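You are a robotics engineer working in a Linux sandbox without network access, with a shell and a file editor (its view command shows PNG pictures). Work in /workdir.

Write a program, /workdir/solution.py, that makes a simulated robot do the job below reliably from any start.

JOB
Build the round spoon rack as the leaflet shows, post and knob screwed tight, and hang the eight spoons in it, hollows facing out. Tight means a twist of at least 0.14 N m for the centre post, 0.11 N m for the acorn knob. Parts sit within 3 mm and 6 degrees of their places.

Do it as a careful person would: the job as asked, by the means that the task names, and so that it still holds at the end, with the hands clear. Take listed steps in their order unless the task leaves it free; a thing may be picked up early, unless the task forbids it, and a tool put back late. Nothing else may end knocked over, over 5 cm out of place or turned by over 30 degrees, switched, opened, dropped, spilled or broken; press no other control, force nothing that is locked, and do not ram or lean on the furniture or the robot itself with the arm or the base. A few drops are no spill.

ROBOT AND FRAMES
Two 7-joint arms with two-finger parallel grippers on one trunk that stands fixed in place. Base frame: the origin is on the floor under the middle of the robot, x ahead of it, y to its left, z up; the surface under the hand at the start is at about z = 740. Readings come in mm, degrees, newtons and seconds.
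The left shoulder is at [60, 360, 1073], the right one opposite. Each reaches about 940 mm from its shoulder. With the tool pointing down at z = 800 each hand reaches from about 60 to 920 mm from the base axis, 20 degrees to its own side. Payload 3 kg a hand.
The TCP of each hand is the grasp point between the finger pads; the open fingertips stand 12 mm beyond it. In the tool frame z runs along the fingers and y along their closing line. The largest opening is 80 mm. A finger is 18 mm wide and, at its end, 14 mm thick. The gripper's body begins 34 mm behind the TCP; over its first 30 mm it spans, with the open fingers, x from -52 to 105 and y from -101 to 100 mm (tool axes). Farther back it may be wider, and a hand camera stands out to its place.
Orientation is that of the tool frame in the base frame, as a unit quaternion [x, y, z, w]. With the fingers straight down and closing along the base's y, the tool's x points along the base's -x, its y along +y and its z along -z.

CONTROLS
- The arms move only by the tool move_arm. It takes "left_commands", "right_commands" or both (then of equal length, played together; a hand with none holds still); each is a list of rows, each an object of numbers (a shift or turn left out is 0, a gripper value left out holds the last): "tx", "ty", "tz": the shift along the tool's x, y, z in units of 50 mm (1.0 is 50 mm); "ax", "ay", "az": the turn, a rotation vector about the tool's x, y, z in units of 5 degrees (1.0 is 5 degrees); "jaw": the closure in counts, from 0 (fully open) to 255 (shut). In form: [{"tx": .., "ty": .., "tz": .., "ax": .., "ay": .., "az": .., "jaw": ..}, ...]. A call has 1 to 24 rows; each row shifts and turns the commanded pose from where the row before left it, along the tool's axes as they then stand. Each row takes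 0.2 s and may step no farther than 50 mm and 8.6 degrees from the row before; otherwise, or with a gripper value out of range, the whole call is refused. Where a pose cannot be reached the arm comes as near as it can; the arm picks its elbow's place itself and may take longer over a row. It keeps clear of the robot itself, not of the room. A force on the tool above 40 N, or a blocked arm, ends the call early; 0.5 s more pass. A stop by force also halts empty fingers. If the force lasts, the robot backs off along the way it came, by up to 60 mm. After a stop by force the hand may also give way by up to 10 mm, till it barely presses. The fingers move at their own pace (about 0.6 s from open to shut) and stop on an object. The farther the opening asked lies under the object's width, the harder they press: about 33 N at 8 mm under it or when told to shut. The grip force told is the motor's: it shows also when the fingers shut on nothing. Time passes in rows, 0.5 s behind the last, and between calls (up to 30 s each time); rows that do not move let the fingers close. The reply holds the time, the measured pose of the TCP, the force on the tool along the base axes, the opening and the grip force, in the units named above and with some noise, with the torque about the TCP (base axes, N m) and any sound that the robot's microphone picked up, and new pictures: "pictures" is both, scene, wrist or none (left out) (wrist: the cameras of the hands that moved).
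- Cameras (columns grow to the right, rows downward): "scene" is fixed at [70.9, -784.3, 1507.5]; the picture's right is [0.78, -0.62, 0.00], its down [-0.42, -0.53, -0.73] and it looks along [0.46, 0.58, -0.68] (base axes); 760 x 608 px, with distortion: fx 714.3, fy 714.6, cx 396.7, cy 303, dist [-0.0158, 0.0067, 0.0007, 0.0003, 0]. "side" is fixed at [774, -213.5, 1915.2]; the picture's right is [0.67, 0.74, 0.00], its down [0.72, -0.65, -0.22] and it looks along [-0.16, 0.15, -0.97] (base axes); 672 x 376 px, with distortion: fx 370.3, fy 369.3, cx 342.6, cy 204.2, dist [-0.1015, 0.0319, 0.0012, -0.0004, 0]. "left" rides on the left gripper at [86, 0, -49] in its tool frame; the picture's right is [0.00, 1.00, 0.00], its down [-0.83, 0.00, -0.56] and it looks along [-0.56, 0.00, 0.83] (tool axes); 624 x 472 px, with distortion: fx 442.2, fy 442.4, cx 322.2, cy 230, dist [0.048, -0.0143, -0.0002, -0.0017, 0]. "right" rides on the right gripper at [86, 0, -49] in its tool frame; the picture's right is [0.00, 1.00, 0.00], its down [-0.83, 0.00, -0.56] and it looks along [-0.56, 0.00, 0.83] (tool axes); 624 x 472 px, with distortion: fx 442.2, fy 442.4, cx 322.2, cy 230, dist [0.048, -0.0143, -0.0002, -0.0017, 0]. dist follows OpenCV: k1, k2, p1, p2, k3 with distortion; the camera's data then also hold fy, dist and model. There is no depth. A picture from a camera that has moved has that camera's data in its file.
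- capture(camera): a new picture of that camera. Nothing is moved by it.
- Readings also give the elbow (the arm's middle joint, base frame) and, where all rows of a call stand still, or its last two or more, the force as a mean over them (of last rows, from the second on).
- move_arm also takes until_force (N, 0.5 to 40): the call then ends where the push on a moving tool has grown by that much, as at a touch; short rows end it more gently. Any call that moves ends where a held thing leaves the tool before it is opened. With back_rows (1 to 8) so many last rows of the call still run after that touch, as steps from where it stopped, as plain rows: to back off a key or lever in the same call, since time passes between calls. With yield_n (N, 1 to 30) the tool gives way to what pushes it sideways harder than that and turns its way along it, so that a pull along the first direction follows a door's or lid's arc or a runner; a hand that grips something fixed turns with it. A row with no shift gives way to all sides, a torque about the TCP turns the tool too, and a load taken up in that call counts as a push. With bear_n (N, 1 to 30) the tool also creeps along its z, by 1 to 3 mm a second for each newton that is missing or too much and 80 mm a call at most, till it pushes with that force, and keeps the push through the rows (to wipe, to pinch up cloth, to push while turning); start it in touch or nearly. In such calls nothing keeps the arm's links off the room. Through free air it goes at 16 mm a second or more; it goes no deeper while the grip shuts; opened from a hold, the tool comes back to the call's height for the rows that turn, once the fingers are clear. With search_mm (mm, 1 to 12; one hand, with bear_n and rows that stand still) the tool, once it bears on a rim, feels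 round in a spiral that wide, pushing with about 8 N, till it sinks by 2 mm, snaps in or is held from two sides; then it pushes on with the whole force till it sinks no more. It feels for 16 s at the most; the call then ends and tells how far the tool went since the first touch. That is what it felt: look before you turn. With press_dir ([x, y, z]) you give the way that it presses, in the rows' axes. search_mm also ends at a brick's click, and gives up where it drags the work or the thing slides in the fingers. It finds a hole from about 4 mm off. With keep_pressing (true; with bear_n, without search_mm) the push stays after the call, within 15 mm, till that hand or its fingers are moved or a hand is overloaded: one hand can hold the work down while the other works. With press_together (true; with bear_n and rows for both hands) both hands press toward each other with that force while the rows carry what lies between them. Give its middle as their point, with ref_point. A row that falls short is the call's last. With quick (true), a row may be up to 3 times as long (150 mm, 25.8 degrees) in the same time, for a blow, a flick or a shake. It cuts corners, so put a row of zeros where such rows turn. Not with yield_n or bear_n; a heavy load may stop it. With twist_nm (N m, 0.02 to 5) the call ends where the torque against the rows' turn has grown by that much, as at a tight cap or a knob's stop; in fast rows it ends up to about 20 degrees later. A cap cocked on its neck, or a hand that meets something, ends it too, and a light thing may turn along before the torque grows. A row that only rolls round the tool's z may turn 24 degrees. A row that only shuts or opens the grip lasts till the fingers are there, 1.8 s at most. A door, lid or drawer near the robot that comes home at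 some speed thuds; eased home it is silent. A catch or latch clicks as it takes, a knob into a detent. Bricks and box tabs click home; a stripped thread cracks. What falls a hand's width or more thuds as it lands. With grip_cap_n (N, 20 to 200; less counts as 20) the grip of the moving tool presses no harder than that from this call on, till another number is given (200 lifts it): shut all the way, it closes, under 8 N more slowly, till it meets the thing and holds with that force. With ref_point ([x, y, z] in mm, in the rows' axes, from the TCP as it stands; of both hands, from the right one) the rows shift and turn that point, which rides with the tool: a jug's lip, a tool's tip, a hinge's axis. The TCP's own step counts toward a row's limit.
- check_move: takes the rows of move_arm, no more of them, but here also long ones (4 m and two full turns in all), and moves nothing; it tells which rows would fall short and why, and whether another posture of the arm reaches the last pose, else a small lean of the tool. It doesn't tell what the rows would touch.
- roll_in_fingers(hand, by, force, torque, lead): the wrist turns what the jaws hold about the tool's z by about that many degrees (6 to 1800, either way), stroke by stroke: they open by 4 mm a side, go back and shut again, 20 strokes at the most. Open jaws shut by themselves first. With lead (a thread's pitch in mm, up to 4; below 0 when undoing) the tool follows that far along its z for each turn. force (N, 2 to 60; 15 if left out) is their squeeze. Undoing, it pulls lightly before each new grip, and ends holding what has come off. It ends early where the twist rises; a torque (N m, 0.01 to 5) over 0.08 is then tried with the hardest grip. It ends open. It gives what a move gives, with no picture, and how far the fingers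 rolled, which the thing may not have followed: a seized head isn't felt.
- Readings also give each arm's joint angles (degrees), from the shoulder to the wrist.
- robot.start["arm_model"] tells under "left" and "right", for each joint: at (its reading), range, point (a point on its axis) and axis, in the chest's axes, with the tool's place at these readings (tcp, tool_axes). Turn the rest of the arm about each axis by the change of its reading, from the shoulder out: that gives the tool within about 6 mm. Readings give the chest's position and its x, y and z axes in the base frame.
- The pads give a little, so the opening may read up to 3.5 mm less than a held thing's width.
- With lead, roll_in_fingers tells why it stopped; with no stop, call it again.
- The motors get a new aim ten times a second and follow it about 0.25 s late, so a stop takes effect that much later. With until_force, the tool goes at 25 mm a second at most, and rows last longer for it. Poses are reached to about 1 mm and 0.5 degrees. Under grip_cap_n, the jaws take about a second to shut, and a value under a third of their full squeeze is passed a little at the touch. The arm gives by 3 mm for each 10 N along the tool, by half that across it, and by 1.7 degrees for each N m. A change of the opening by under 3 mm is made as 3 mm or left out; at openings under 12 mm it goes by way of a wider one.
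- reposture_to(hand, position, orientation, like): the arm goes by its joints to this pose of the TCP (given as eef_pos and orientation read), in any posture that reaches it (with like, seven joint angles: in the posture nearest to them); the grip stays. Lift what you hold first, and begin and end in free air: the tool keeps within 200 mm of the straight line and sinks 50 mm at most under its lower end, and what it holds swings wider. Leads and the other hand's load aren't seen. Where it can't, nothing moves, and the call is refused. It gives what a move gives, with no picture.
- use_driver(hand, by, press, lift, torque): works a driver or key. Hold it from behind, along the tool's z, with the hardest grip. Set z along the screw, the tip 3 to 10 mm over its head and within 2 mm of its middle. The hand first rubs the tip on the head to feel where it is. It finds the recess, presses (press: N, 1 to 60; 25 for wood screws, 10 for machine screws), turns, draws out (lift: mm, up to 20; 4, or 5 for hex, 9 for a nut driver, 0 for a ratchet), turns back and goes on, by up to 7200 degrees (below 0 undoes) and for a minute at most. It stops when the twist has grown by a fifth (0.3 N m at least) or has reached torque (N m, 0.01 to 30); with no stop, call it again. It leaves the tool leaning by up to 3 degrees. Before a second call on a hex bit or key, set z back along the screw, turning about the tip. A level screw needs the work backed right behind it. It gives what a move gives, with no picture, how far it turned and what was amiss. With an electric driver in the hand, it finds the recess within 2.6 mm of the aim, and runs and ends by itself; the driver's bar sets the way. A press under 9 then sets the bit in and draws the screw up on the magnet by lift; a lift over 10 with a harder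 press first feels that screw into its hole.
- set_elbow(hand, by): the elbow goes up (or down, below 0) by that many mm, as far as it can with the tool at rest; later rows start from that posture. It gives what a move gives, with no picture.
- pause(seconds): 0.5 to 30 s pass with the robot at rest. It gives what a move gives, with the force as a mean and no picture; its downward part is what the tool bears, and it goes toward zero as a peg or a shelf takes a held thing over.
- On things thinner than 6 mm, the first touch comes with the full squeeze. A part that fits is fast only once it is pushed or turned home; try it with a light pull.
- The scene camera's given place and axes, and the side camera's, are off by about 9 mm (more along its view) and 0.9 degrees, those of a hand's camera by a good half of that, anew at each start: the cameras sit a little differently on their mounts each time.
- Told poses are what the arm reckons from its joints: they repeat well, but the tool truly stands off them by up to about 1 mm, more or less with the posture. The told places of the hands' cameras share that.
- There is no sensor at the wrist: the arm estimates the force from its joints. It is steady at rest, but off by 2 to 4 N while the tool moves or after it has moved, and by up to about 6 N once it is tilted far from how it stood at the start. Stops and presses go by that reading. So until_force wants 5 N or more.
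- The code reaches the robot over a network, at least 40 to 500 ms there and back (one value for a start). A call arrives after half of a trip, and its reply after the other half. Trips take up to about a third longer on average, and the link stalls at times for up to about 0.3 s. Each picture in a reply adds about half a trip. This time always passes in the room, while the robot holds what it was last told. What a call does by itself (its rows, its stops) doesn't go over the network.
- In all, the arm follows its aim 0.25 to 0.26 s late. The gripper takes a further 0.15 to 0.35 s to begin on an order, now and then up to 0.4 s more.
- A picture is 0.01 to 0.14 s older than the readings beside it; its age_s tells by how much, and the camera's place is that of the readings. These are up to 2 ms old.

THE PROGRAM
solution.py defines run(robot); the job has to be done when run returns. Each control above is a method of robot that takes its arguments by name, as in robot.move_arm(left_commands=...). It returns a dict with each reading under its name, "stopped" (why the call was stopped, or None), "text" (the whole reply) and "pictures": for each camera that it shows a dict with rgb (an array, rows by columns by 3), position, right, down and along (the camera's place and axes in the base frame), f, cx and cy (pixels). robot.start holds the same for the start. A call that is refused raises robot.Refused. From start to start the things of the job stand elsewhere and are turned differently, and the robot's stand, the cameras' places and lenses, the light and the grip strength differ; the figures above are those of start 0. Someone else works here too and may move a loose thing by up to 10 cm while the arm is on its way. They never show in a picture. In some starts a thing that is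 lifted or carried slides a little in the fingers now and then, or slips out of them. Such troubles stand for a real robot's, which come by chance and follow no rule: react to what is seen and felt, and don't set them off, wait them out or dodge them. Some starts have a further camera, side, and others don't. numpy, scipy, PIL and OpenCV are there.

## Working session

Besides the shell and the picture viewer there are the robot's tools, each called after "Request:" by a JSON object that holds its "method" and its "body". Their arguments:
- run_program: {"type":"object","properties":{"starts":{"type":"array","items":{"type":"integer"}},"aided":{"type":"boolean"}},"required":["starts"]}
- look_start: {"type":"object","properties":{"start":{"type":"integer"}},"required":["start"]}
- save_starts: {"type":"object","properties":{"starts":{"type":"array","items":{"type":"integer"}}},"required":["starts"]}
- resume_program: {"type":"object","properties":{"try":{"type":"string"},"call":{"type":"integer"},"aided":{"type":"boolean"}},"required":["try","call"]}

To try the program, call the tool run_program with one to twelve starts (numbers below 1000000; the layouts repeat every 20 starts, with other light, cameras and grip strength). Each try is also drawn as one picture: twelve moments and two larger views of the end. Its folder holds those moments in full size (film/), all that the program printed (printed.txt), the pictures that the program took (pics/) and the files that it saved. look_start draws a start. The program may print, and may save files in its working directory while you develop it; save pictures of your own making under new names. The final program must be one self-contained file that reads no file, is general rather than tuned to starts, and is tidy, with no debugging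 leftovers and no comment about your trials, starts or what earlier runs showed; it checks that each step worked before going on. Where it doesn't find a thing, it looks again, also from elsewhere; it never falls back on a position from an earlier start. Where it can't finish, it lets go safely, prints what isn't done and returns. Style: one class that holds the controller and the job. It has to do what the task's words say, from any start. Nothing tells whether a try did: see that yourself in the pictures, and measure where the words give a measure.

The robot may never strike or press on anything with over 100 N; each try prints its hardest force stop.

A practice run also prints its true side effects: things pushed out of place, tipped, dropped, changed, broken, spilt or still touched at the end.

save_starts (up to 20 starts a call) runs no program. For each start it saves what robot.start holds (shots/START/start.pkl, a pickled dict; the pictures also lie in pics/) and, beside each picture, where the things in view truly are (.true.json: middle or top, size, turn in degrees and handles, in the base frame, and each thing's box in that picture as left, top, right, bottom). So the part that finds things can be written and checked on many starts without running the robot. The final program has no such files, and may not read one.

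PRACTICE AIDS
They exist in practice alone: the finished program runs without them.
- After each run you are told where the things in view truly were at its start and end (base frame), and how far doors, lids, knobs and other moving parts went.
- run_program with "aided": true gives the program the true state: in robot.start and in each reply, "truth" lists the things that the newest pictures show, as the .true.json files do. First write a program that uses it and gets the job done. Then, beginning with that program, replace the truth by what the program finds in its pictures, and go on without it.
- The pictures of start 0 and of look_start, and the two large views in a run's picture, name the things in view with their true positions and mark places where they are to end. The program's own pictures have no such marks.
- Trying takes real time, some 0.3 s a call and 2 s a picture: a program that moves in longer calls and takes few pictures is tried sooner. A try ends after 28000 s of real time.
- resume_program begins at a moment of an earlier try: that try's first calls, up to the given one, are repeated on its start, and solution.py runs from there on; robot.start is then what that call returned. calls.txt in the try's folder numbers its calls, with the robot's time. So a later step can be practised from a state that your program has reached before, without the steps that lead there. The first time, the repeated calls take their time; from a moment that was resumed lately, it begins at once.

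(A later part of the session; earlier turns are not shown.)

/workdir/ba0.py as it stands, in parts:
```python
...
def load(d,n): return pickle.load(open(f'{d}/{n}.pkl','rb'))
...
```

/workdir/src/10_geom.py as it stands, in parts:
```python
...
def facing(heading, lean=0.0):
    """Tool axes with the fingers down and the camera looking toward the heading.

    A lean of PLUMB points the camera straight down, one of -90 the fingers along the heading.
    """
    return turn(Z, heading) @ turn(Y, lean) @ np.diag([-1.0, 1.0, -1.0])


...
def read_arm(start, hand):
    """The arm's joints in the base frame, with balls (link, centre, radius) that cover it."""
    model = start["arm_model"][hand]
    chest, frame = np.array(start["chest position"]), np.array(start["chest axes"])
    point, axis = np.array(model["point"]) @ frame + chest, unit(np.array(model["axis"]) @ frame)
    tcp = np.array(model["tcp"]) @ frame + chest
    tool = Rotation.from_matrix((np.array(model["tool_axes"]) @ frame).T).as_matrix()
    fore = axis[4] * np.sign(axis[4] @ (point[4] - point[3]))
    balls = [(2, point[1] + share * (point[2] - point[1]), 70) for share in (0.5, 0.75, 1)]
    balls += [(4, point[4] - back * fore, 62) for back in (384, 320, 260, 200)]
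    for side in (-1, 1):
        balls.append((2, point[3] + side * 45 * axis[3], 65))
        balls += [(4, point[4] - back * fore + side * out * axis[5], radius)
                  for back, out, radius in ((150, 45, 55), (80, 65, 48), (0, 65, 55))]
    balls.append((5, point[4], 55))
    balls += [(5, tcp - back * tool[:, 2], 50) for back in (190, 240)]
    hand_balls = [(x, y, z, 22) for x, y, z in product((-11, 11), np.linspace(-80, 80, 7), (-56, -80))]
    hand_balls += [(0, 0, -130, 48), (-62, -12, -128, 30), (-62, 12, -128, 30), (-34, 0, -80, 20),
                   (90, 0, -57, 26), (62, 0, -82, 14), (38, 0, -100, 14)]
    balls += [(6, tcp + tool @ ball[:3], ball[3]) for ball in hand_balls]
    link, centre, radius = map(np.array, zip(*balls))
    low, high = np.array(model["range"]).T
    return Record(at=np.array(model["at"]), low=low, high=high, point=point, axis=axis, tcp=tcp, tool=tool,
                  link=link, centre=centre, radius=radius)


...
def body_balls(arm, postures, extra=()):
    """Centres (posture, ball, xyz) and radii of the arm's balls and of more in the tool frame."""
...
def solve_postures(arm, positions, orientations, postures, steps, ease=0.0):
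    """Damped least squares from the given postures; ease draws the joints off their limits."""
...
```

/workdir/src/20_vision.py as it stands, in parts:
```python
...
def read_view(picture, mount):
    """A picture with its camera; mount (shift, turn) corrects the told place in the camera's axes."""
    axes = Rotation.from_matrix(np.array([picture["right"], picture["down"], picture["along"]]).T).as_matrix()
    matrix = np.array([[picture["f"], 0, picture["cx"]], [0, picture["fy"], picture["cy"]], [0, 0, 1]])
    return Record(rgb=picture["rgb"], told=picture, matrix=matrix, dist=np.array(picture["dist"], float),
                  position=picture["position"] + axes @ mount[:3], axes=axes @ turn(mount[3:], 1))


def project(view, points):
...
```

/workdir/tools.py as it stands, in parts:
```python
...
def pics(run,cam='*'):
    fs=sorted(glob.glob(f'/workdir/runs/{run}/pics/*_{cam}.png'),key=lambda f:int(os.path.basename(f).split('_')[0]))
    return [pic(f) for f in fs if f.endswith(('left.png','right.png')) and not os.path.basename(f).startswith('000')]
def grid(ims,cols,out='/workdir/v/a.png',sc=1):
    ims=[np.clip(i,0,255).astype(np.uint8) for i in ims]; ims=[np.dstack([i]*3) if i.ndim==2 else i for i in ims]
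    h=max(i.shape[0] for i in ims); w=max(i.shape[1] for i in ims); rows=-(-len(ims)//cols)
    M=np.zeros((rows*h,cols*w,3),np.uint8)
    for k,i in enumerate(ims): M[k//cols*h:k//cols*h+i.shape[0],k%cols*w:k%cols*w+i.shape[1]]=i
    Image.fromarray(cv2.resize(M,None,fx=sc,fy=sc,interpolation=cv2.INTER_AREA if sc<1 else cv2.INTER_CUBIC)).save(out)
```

Request:
{"method": "resume_program", "body": {"try": "runs/017_start0", "call": 361}}

```text
start 0: the program ran to its end; ended at 582 s after 18 calls; force stops 0; side effects: rack spoon4 is still touched; picture: runs/020_start0/film.png
truly, at the start (base frame, mm): spoon rack foot middle [692.0, -95.0, 819.0], turned 74.0 degrees; large spoon wheel middle [703.0, -312.0, 753.0], turned -96.0 degrees; small crown wheel middle [563.0, -565.0, 751.0], turned 16.0 degrees; boxwood spindle middle [498.0, -210.0, 784.0], turned -99.0 degrees; boxwood spindle middle [491.0, -252.0, 784.0], turned -99.0 degrees; boxwood spindle middle [484.0, -293.0, 784.0], turned -99.0 degrees; boxwood spindle middle [478.0, -335.0, 784.0], turned -99.0 degrees; boxwood spindle middle [541.0, -218.0, 784.0], turned -99.0 degrees; boxwood spindle middle [535.0, -259.0, 784.0], turned -99.0 degrees; boxwood spindle middle [528.0, -300.0, 784.0], turned -99.0 degrees; boxwood spindle middle [521.0, -342.0, 784.0], turned -99.0 degrees; boxwood spoon middle [529.0, 280.0, 756.0], turned -81.0 degrees; boxwood spoon middle [538.0, 223.0, 756.0], turned -81.0 degrees; boxwood spoon middle [547.0, 165.0, 756.0], turned -81.0 degrees; boxwood spoon middle [555.0, 108.0, 756.0], turned -81.0 degrees; boxwood spoon middle [853.0, 296.0, 756.0], turned -127.0 degrees
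truly, at the end (base frame, mm): spoon rack foot middle [692.0, -95.0, 819.0], turned 55.0 degrees; large spoon wheel middle [691.0, -95.0, 878.0], turned -116.0 degrees; small crown wheel middle [691.0, -95.0, 944.0], turned 19.0 degrees; boxwood spindle middle [725.0, -132.0, 905.0], turned 42.0 degrees; boxwood spindle middle [741.0, -97.0, 905.0], turned 86.0 degrees; boxwood spindle middle [641.0, -91.0, 905.0], turned -94.0 degrees; boxwood spindle middle [654.0, -128.0, 905.0], turned -48.0 degrees; boxwood spindle middle [658.0, -57.0, 905.0], turned -137.0 degrees; boxwood spindle middle [689.0, -144.0, 905.0], turned -3.0 degrees; boxwood spoon middle [527.0, 287.0, 756.0], turned -82.0 degrees; boxwood spoon middle [536.0, 229.0, 756.0], turned -82.0 degrees; boxwood spoon middle [545.0, 172.0, 756.0], turned -82.0 degrees; boxwood spoon middle [479.0, 99.0, 939.0], turned 150.0 degrees; boxwood spoon middle [853.0, 296.0, 756.0], turned -127.0 degrees; boxwood spoon middle [818.0, 250.0, 756.0], turned -127.0 degrees; boxwood spoon middle [783.0, 204.0, 756.0], turned -127.0 degrees
model True
 l [480.1 100.3 929.9] F [0.2 2.  0.9] T [-0.56, 0.47, -0.41] w 10.1 q [   5   31    2  120   69  100 -152] 565.7  
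 r [ 479.9  100.2 1093.8] F [-1.4  1.9  0.6] T [0.14, -0.1, 0.09] w 55.7 q [ -16   40   82   97  -40   79 -168] 572.8  
 r [480.2 100.1 993.5] F [1.2 2.8 2.5] T [0.02, 0.18, 0.11] w 55.7 q [ -13   44   74  104  -46   69 -164] 576.7  
 l [480.  100.1 930.2] F [0.  2.5 1.3] T [-0.52, 0.39, -0.08] w 10.1 q [   5   31    2  120   69  100 -152] 576.7  
 r [480.3 100.1 993.6] F [1.1 2.5 2. ] T [0.06, 0.15, 0.11] w 34.2 q [ -14   44   74  104  -46   69 -164] 578.9  
 l [479.9 100.  930.2] F [0.  2.5 1.4] T [-0.5, 0.41, -0.07] w 10.1 q [   5   31    2  120   69  100 -152] 578.9  
 r [480.3 100.  993.6] F [-0.3  3.8  0.5] T [-0.24, 0.02, 0.11] w 34.2 q [ -13   44   74  104  -46   69 -164] 581.8
```

```bash
cd /workdir; python3 - <<'E'
exec(open('tools.py').read())
grid([pickle.load(open(f'runs/020_start0/a{i}.pkl','rb'))['rgb'][:472,:700] for i in (5,6,7,9,11,12)],3,sc=0.95)
E
tail -1 runs/020_start0/calls.txt
```

```text
379 582.1 s capture
```

View /workdir/v/a.png

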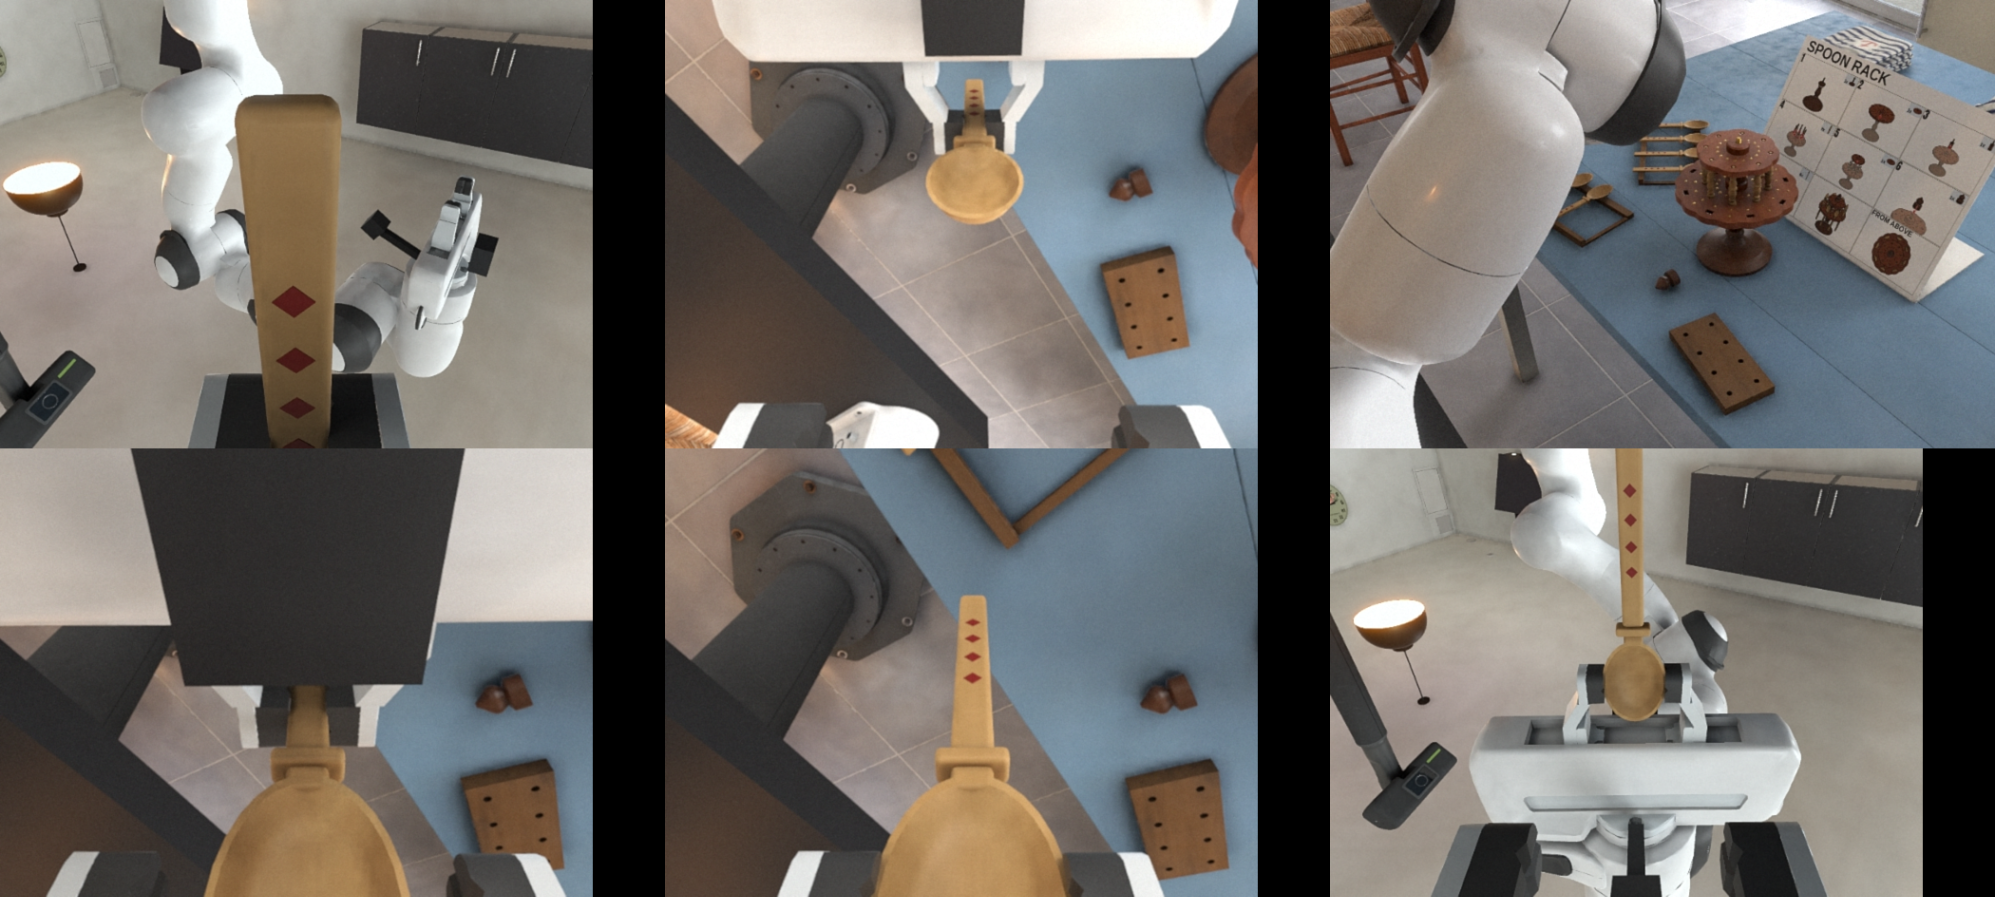

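```bash
cd /workdir; python3 - <<'E'
exec(open('tools.py').read())
st=pickle.load(open('shots/0/start.pkl','rb')); arm=read_arm(st,'right')
M=np.r_[2.69,-1.22,6.38,-0.3,-0.29,0.31]
ims=[]
for n,q,p,R,crop in (('a5',[4,-28,5,143,2,66,7],[450,-300,1099.8],facing(0),(150,470,130,560)),('a12',[-13,44,74,104,-46,69,-164],[480.3,100,993.6],facing(-120),(80,472,130,560))):
    v=read_view(pickle.load(open(f'runs/020_start0/{n}.pkl','rb')),M)
    q=solve_postures(arm,np.array([p]),R[None],np.array([q],float),10)[0]
    c,r=body_balls(arm,q); S=3
    im=cv2.resize(v.rgb,None,fx=S,fy=S,interpolation=cv2.INTER_CUBIC); raw=im.copy()
    for ci,ri,l in zip(c[0],r,arm.link):
        uv=project(v,ci); d=(ci-v.position)@v.axes[:,2]
        cv2.circle(im,tuple((uv*S).astype(int)),int(S*442*ri/d),{2:(0,0,255),4:(0,200,0),5:(255,0,255),6:(255,0,0)}[l],1,cv2.LINE_AA)
    a,b,c_,d=[x*S for x in crop]; ims+= [raw[a:b,c_:d],im[a:b,c_:d]]
grid(ims,2,sc=0.75)
E
```

```text
(no output)
```

View /workdir/v/a.png

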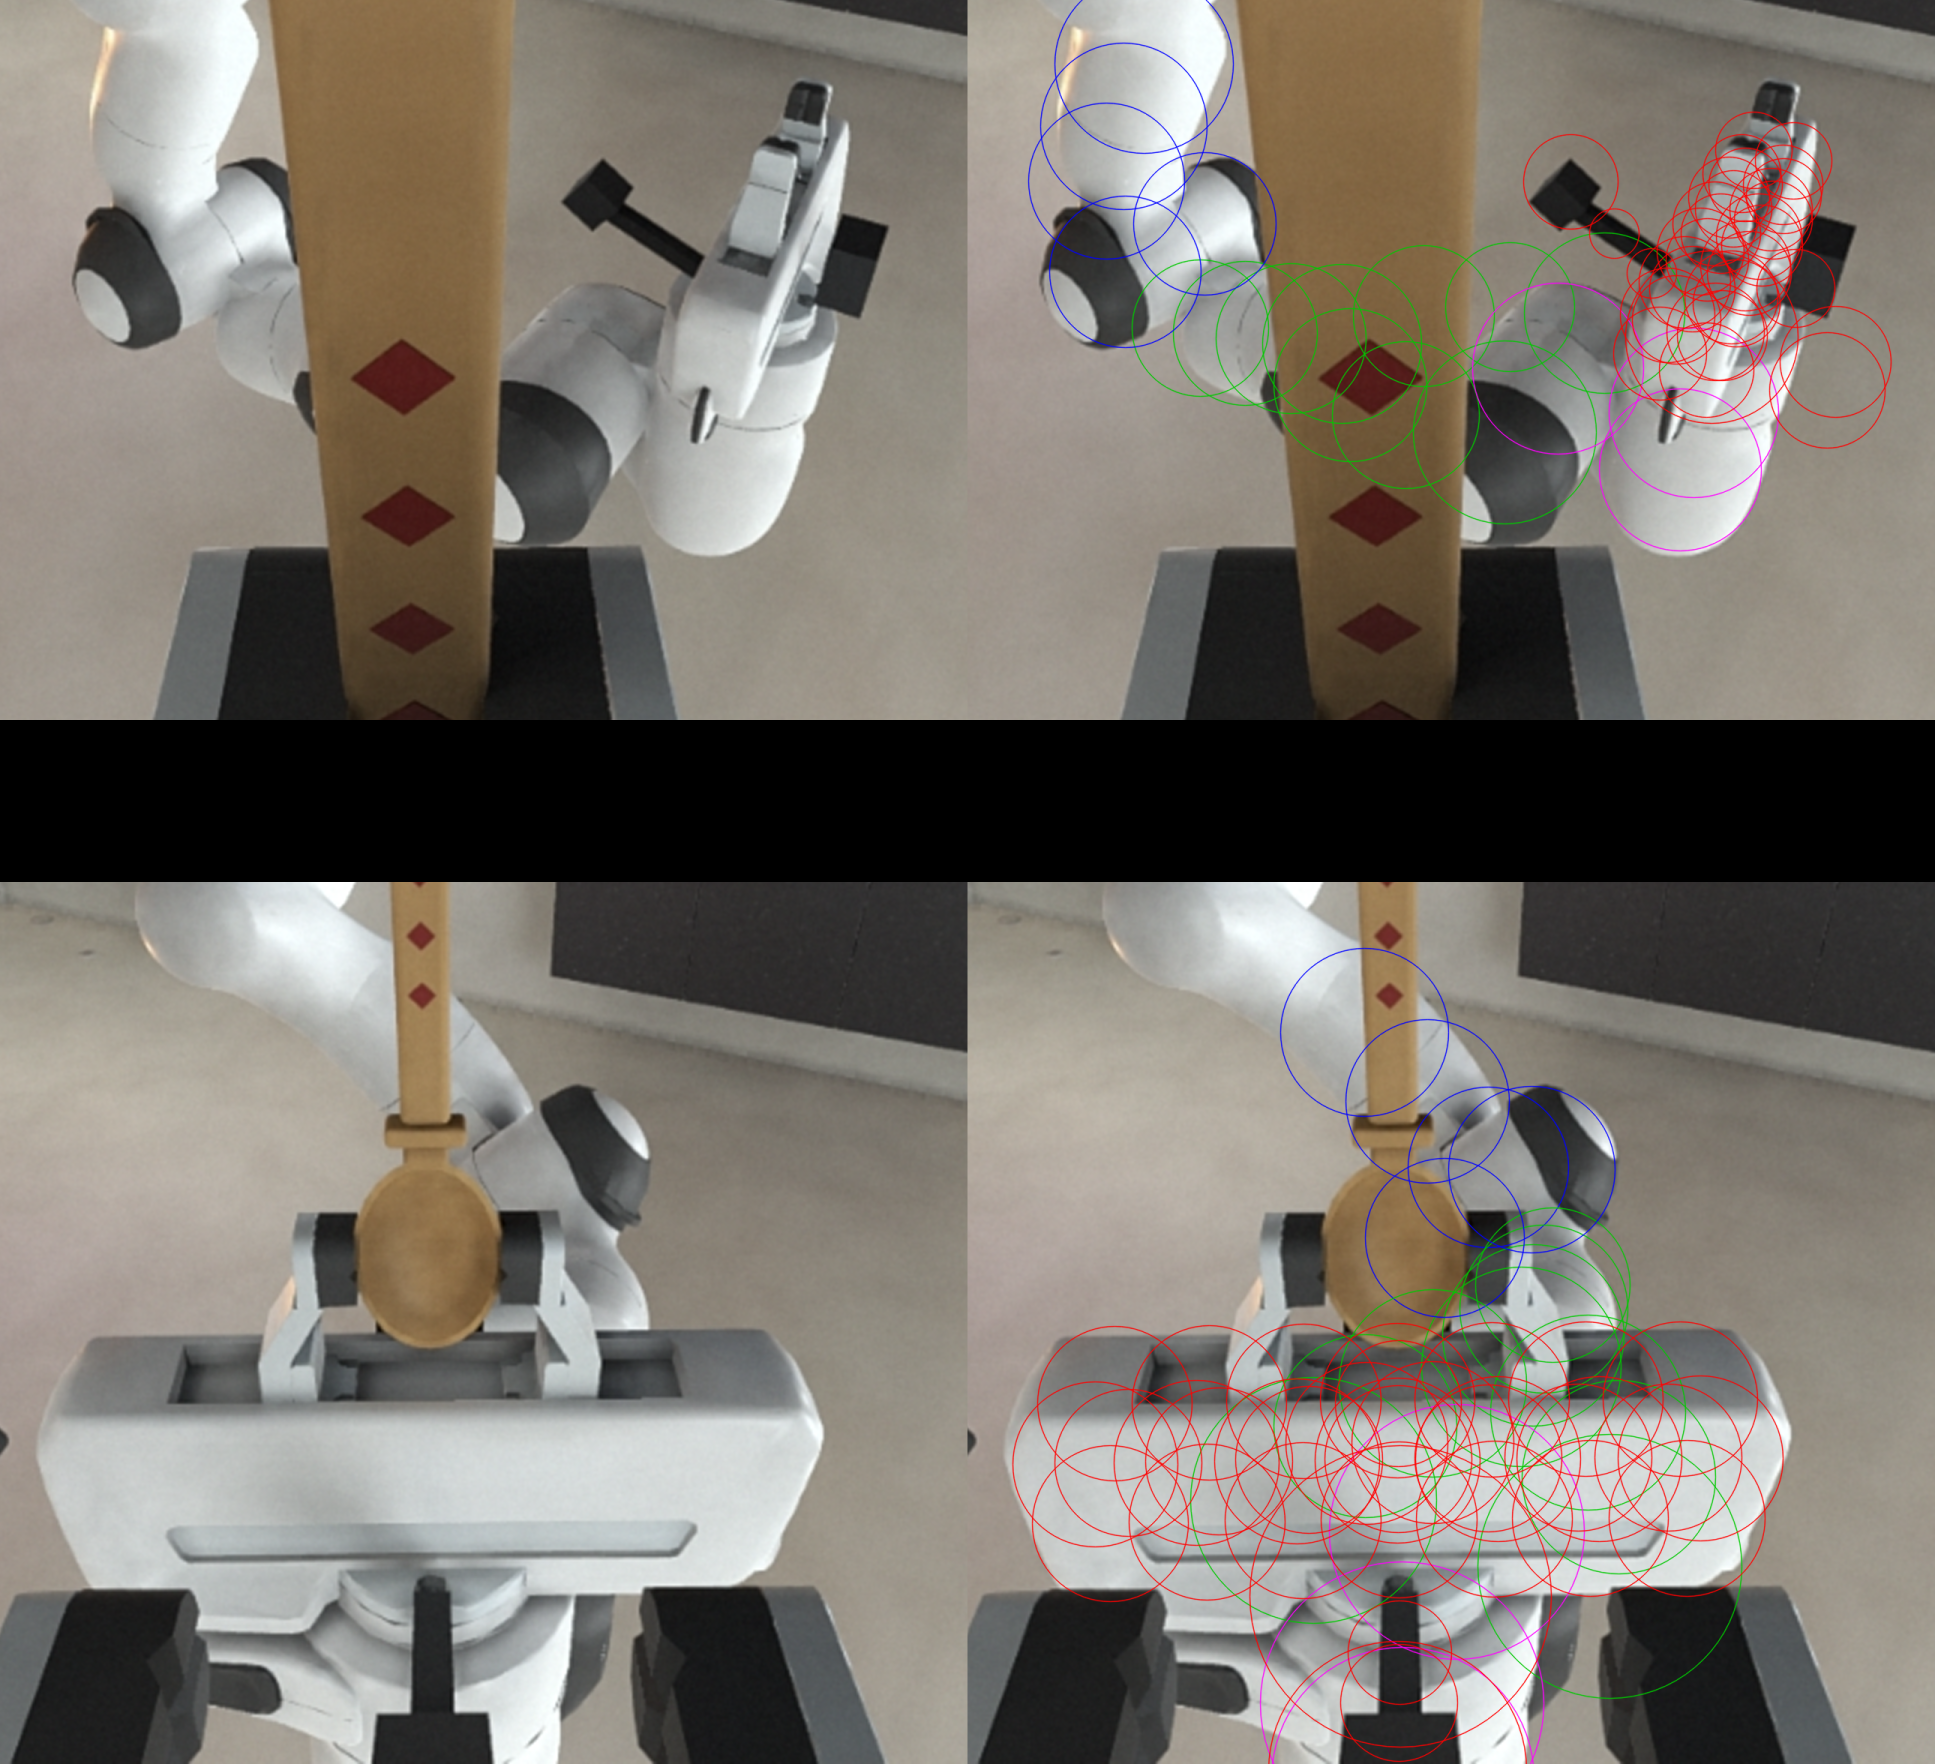

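```bash
cd /workdir; python3 - <<'E'
import re
s=open('src/10_geom.py').read()
s=s.replace("((150, 45, 55), (80, 65, 48), (0, 65, 55))","((150, 45, 55), (80, 72, 50), (0, 72, 58))")
s=s.replace("""    hand_balls = [(x, y, z, 22) for x, y, z in product((-11, 11), np.linspace(-80, 80, 7), (-56, -80))]
    hand_balls += [(0, 0, -130, 48), (-62, -12, -128, 30), (-62, 12, -128, 30), (-34, 0, -80, 20),
                   (90, 0, -57, 26), (62, 0, -82, 14), (38, 0, -100, 14)]""","""    across = np.linspace(-82, 82, 9)
    hand_balls = [(0, y, -55, 22) for y in across] + [(x, y, -78, 22) for x in (-10, 10) for y in across]
    hand_balls += [(0, 0, -130, 48), (0, -62, -128, 32), (0, 62, -128, 32), (-36, 0, -58, 22), (-36, 0, -80, 22),
                   (93, 0, -59, 21), (68, 0, -80, 12), (46, 0, -97, 12)]""")
open('src/10_geom.py','w').write(s)
E
python3 - <<'E'
exec(open('tools.py').read())
ims=[]
for s in range(100,110):
  P=pics(f'019_start{s}')
  for ps in (P[:4],P[4:]):
    a=np.concatenate([cv2.GaussianBlur(p['rgb'][:380],(0,0),1.5)[::2,::2].reshape(-1,3) for p in ps]).astype(float)+4
    L=np.log(a); b=L[:,2]-L[:,0]; t=np.median(L[b>np.percentile(b,60)],0)
    print(s,np.exp(t).round(0),[np.round(np.exp(np.median(np.log(p['rgb'].reshape(-1,3)+4.)[(lambda x:x>np.percentile(x,70))(np.log((p['rgb'][...,2]+4.)/(p['rgb'][...,0]+4.)).ravel())],0))[1]) for p in ps])
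    L=L-t
    u=L[:,0]-L[:,1]; v=L[:,1]-L[:,2]; w=L.mean(1)
    im=np.zeros((330,330,3)); n=np.zeros((330,330))
    i=np.clip(((u+0.15)*250).astype(int),0,329); j=np.clip(((v+0.15)*300).astype(int),0,329)
    np.add.at(im,(j,i),np.exp(L)*[115,150,175]); np.add.at(n,(j,i),1)
    im=im/np.maximum(n,1)[...,None]*1.3; im[n<2]=255
    for k in np.arange(0,1.2,0.2): im[:,int((k+.15)*250)]*=0.7; im[min(329,int((k+.15)*300))]*=0.7
    ims.append(im)
grid(ims,6)
E
```

```text
100 [100. 124. 136.] [np.float64(125.0), np.float64(121.0), np.float64(125.0), np.float64(125.0)]
100 [110. 135. 150.] [np.float64(144.0), np.float64(143.0), np.float64(127.0), np.float64(135.0)]
101 [115. 150. 172.] [np.float64(154.0), np.float64(137.0), np.float64(164.0), np.float64(133.0)]
101 [121. 144. 161.] [np.float64(169.0), np.float64(147.0), np.float64(126.0), np.float64(136.0)]
102 [131. 157. 185.] [np.float64(142.0), np.float64(123.0), np.float64(185.0), np.float64(157.0)]
102 [126. 150. 178.] [np.float64(145.0), np.float64(155.0), np.float64(164.0), np.float64(138.0)]
103 [138. 168. 188.] [np.float64(170.0), np.float64(168.0), np.float64(164.0), np.float64(166.0)]
103 [134. 160. 173.] [np.float64(159.0), np.float64(189.0), np.float64(154.0), np.float64(160.0)]
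104 [108. 127. 144.] [np.float64(124.0), np.float64(128.0), np.float64(150.0), np.float64(118.0)]
104 [100. 114. 129.] [np.float64(119.0), np.float64(118.0), np.float64(106.0), np.float64(106.0)]
105 [140. 159. 176.] [np.float64(150.0), np.float64(165.0), np.float64(172.0), np.float64(156.0)]
105 [120. 140. 154.] [np.float64(149.0), np.float64(143.0), np.float64(154.0), np.float64(117.0)]
106 [111. 135. 149.] [np.float64(141.0), np.float64(128.0), np.float64(142.0), np.float64(123.0)]
106 [106. 125. 136.] [np.float64(137.0), np.float64(130.0), np.float64(130.0), np.float64(113.0)]
107 [146. 165. 173.] [np.float64(159.0), np.float64(173.0), np.float64(183.0), np.float64(155.0)]
107 [138. 157. 167.] [np.float64(167.0), np.float64(150.0), np.float64(155.0), np.float64(173.0)]
108 [129. 143. 152.] [np.float64(129.0), np.float64(122.0), np.float64(170.0), np.float64(155.0)]
108 [119. 138. 149.] [np.float64(147.0), np.float64(139.0), np.float64(133.0), np.float64(125.0)]
109 [133. 161. 189.] [np.float64(176.0), np.float64(158.0), np.float64(153.0), np.float64(160.0)]
109 [136. 153. 177.] [np.float64(153.0), np.float64(153.0), np.float64(155.0), np.float64(155.0)]
```

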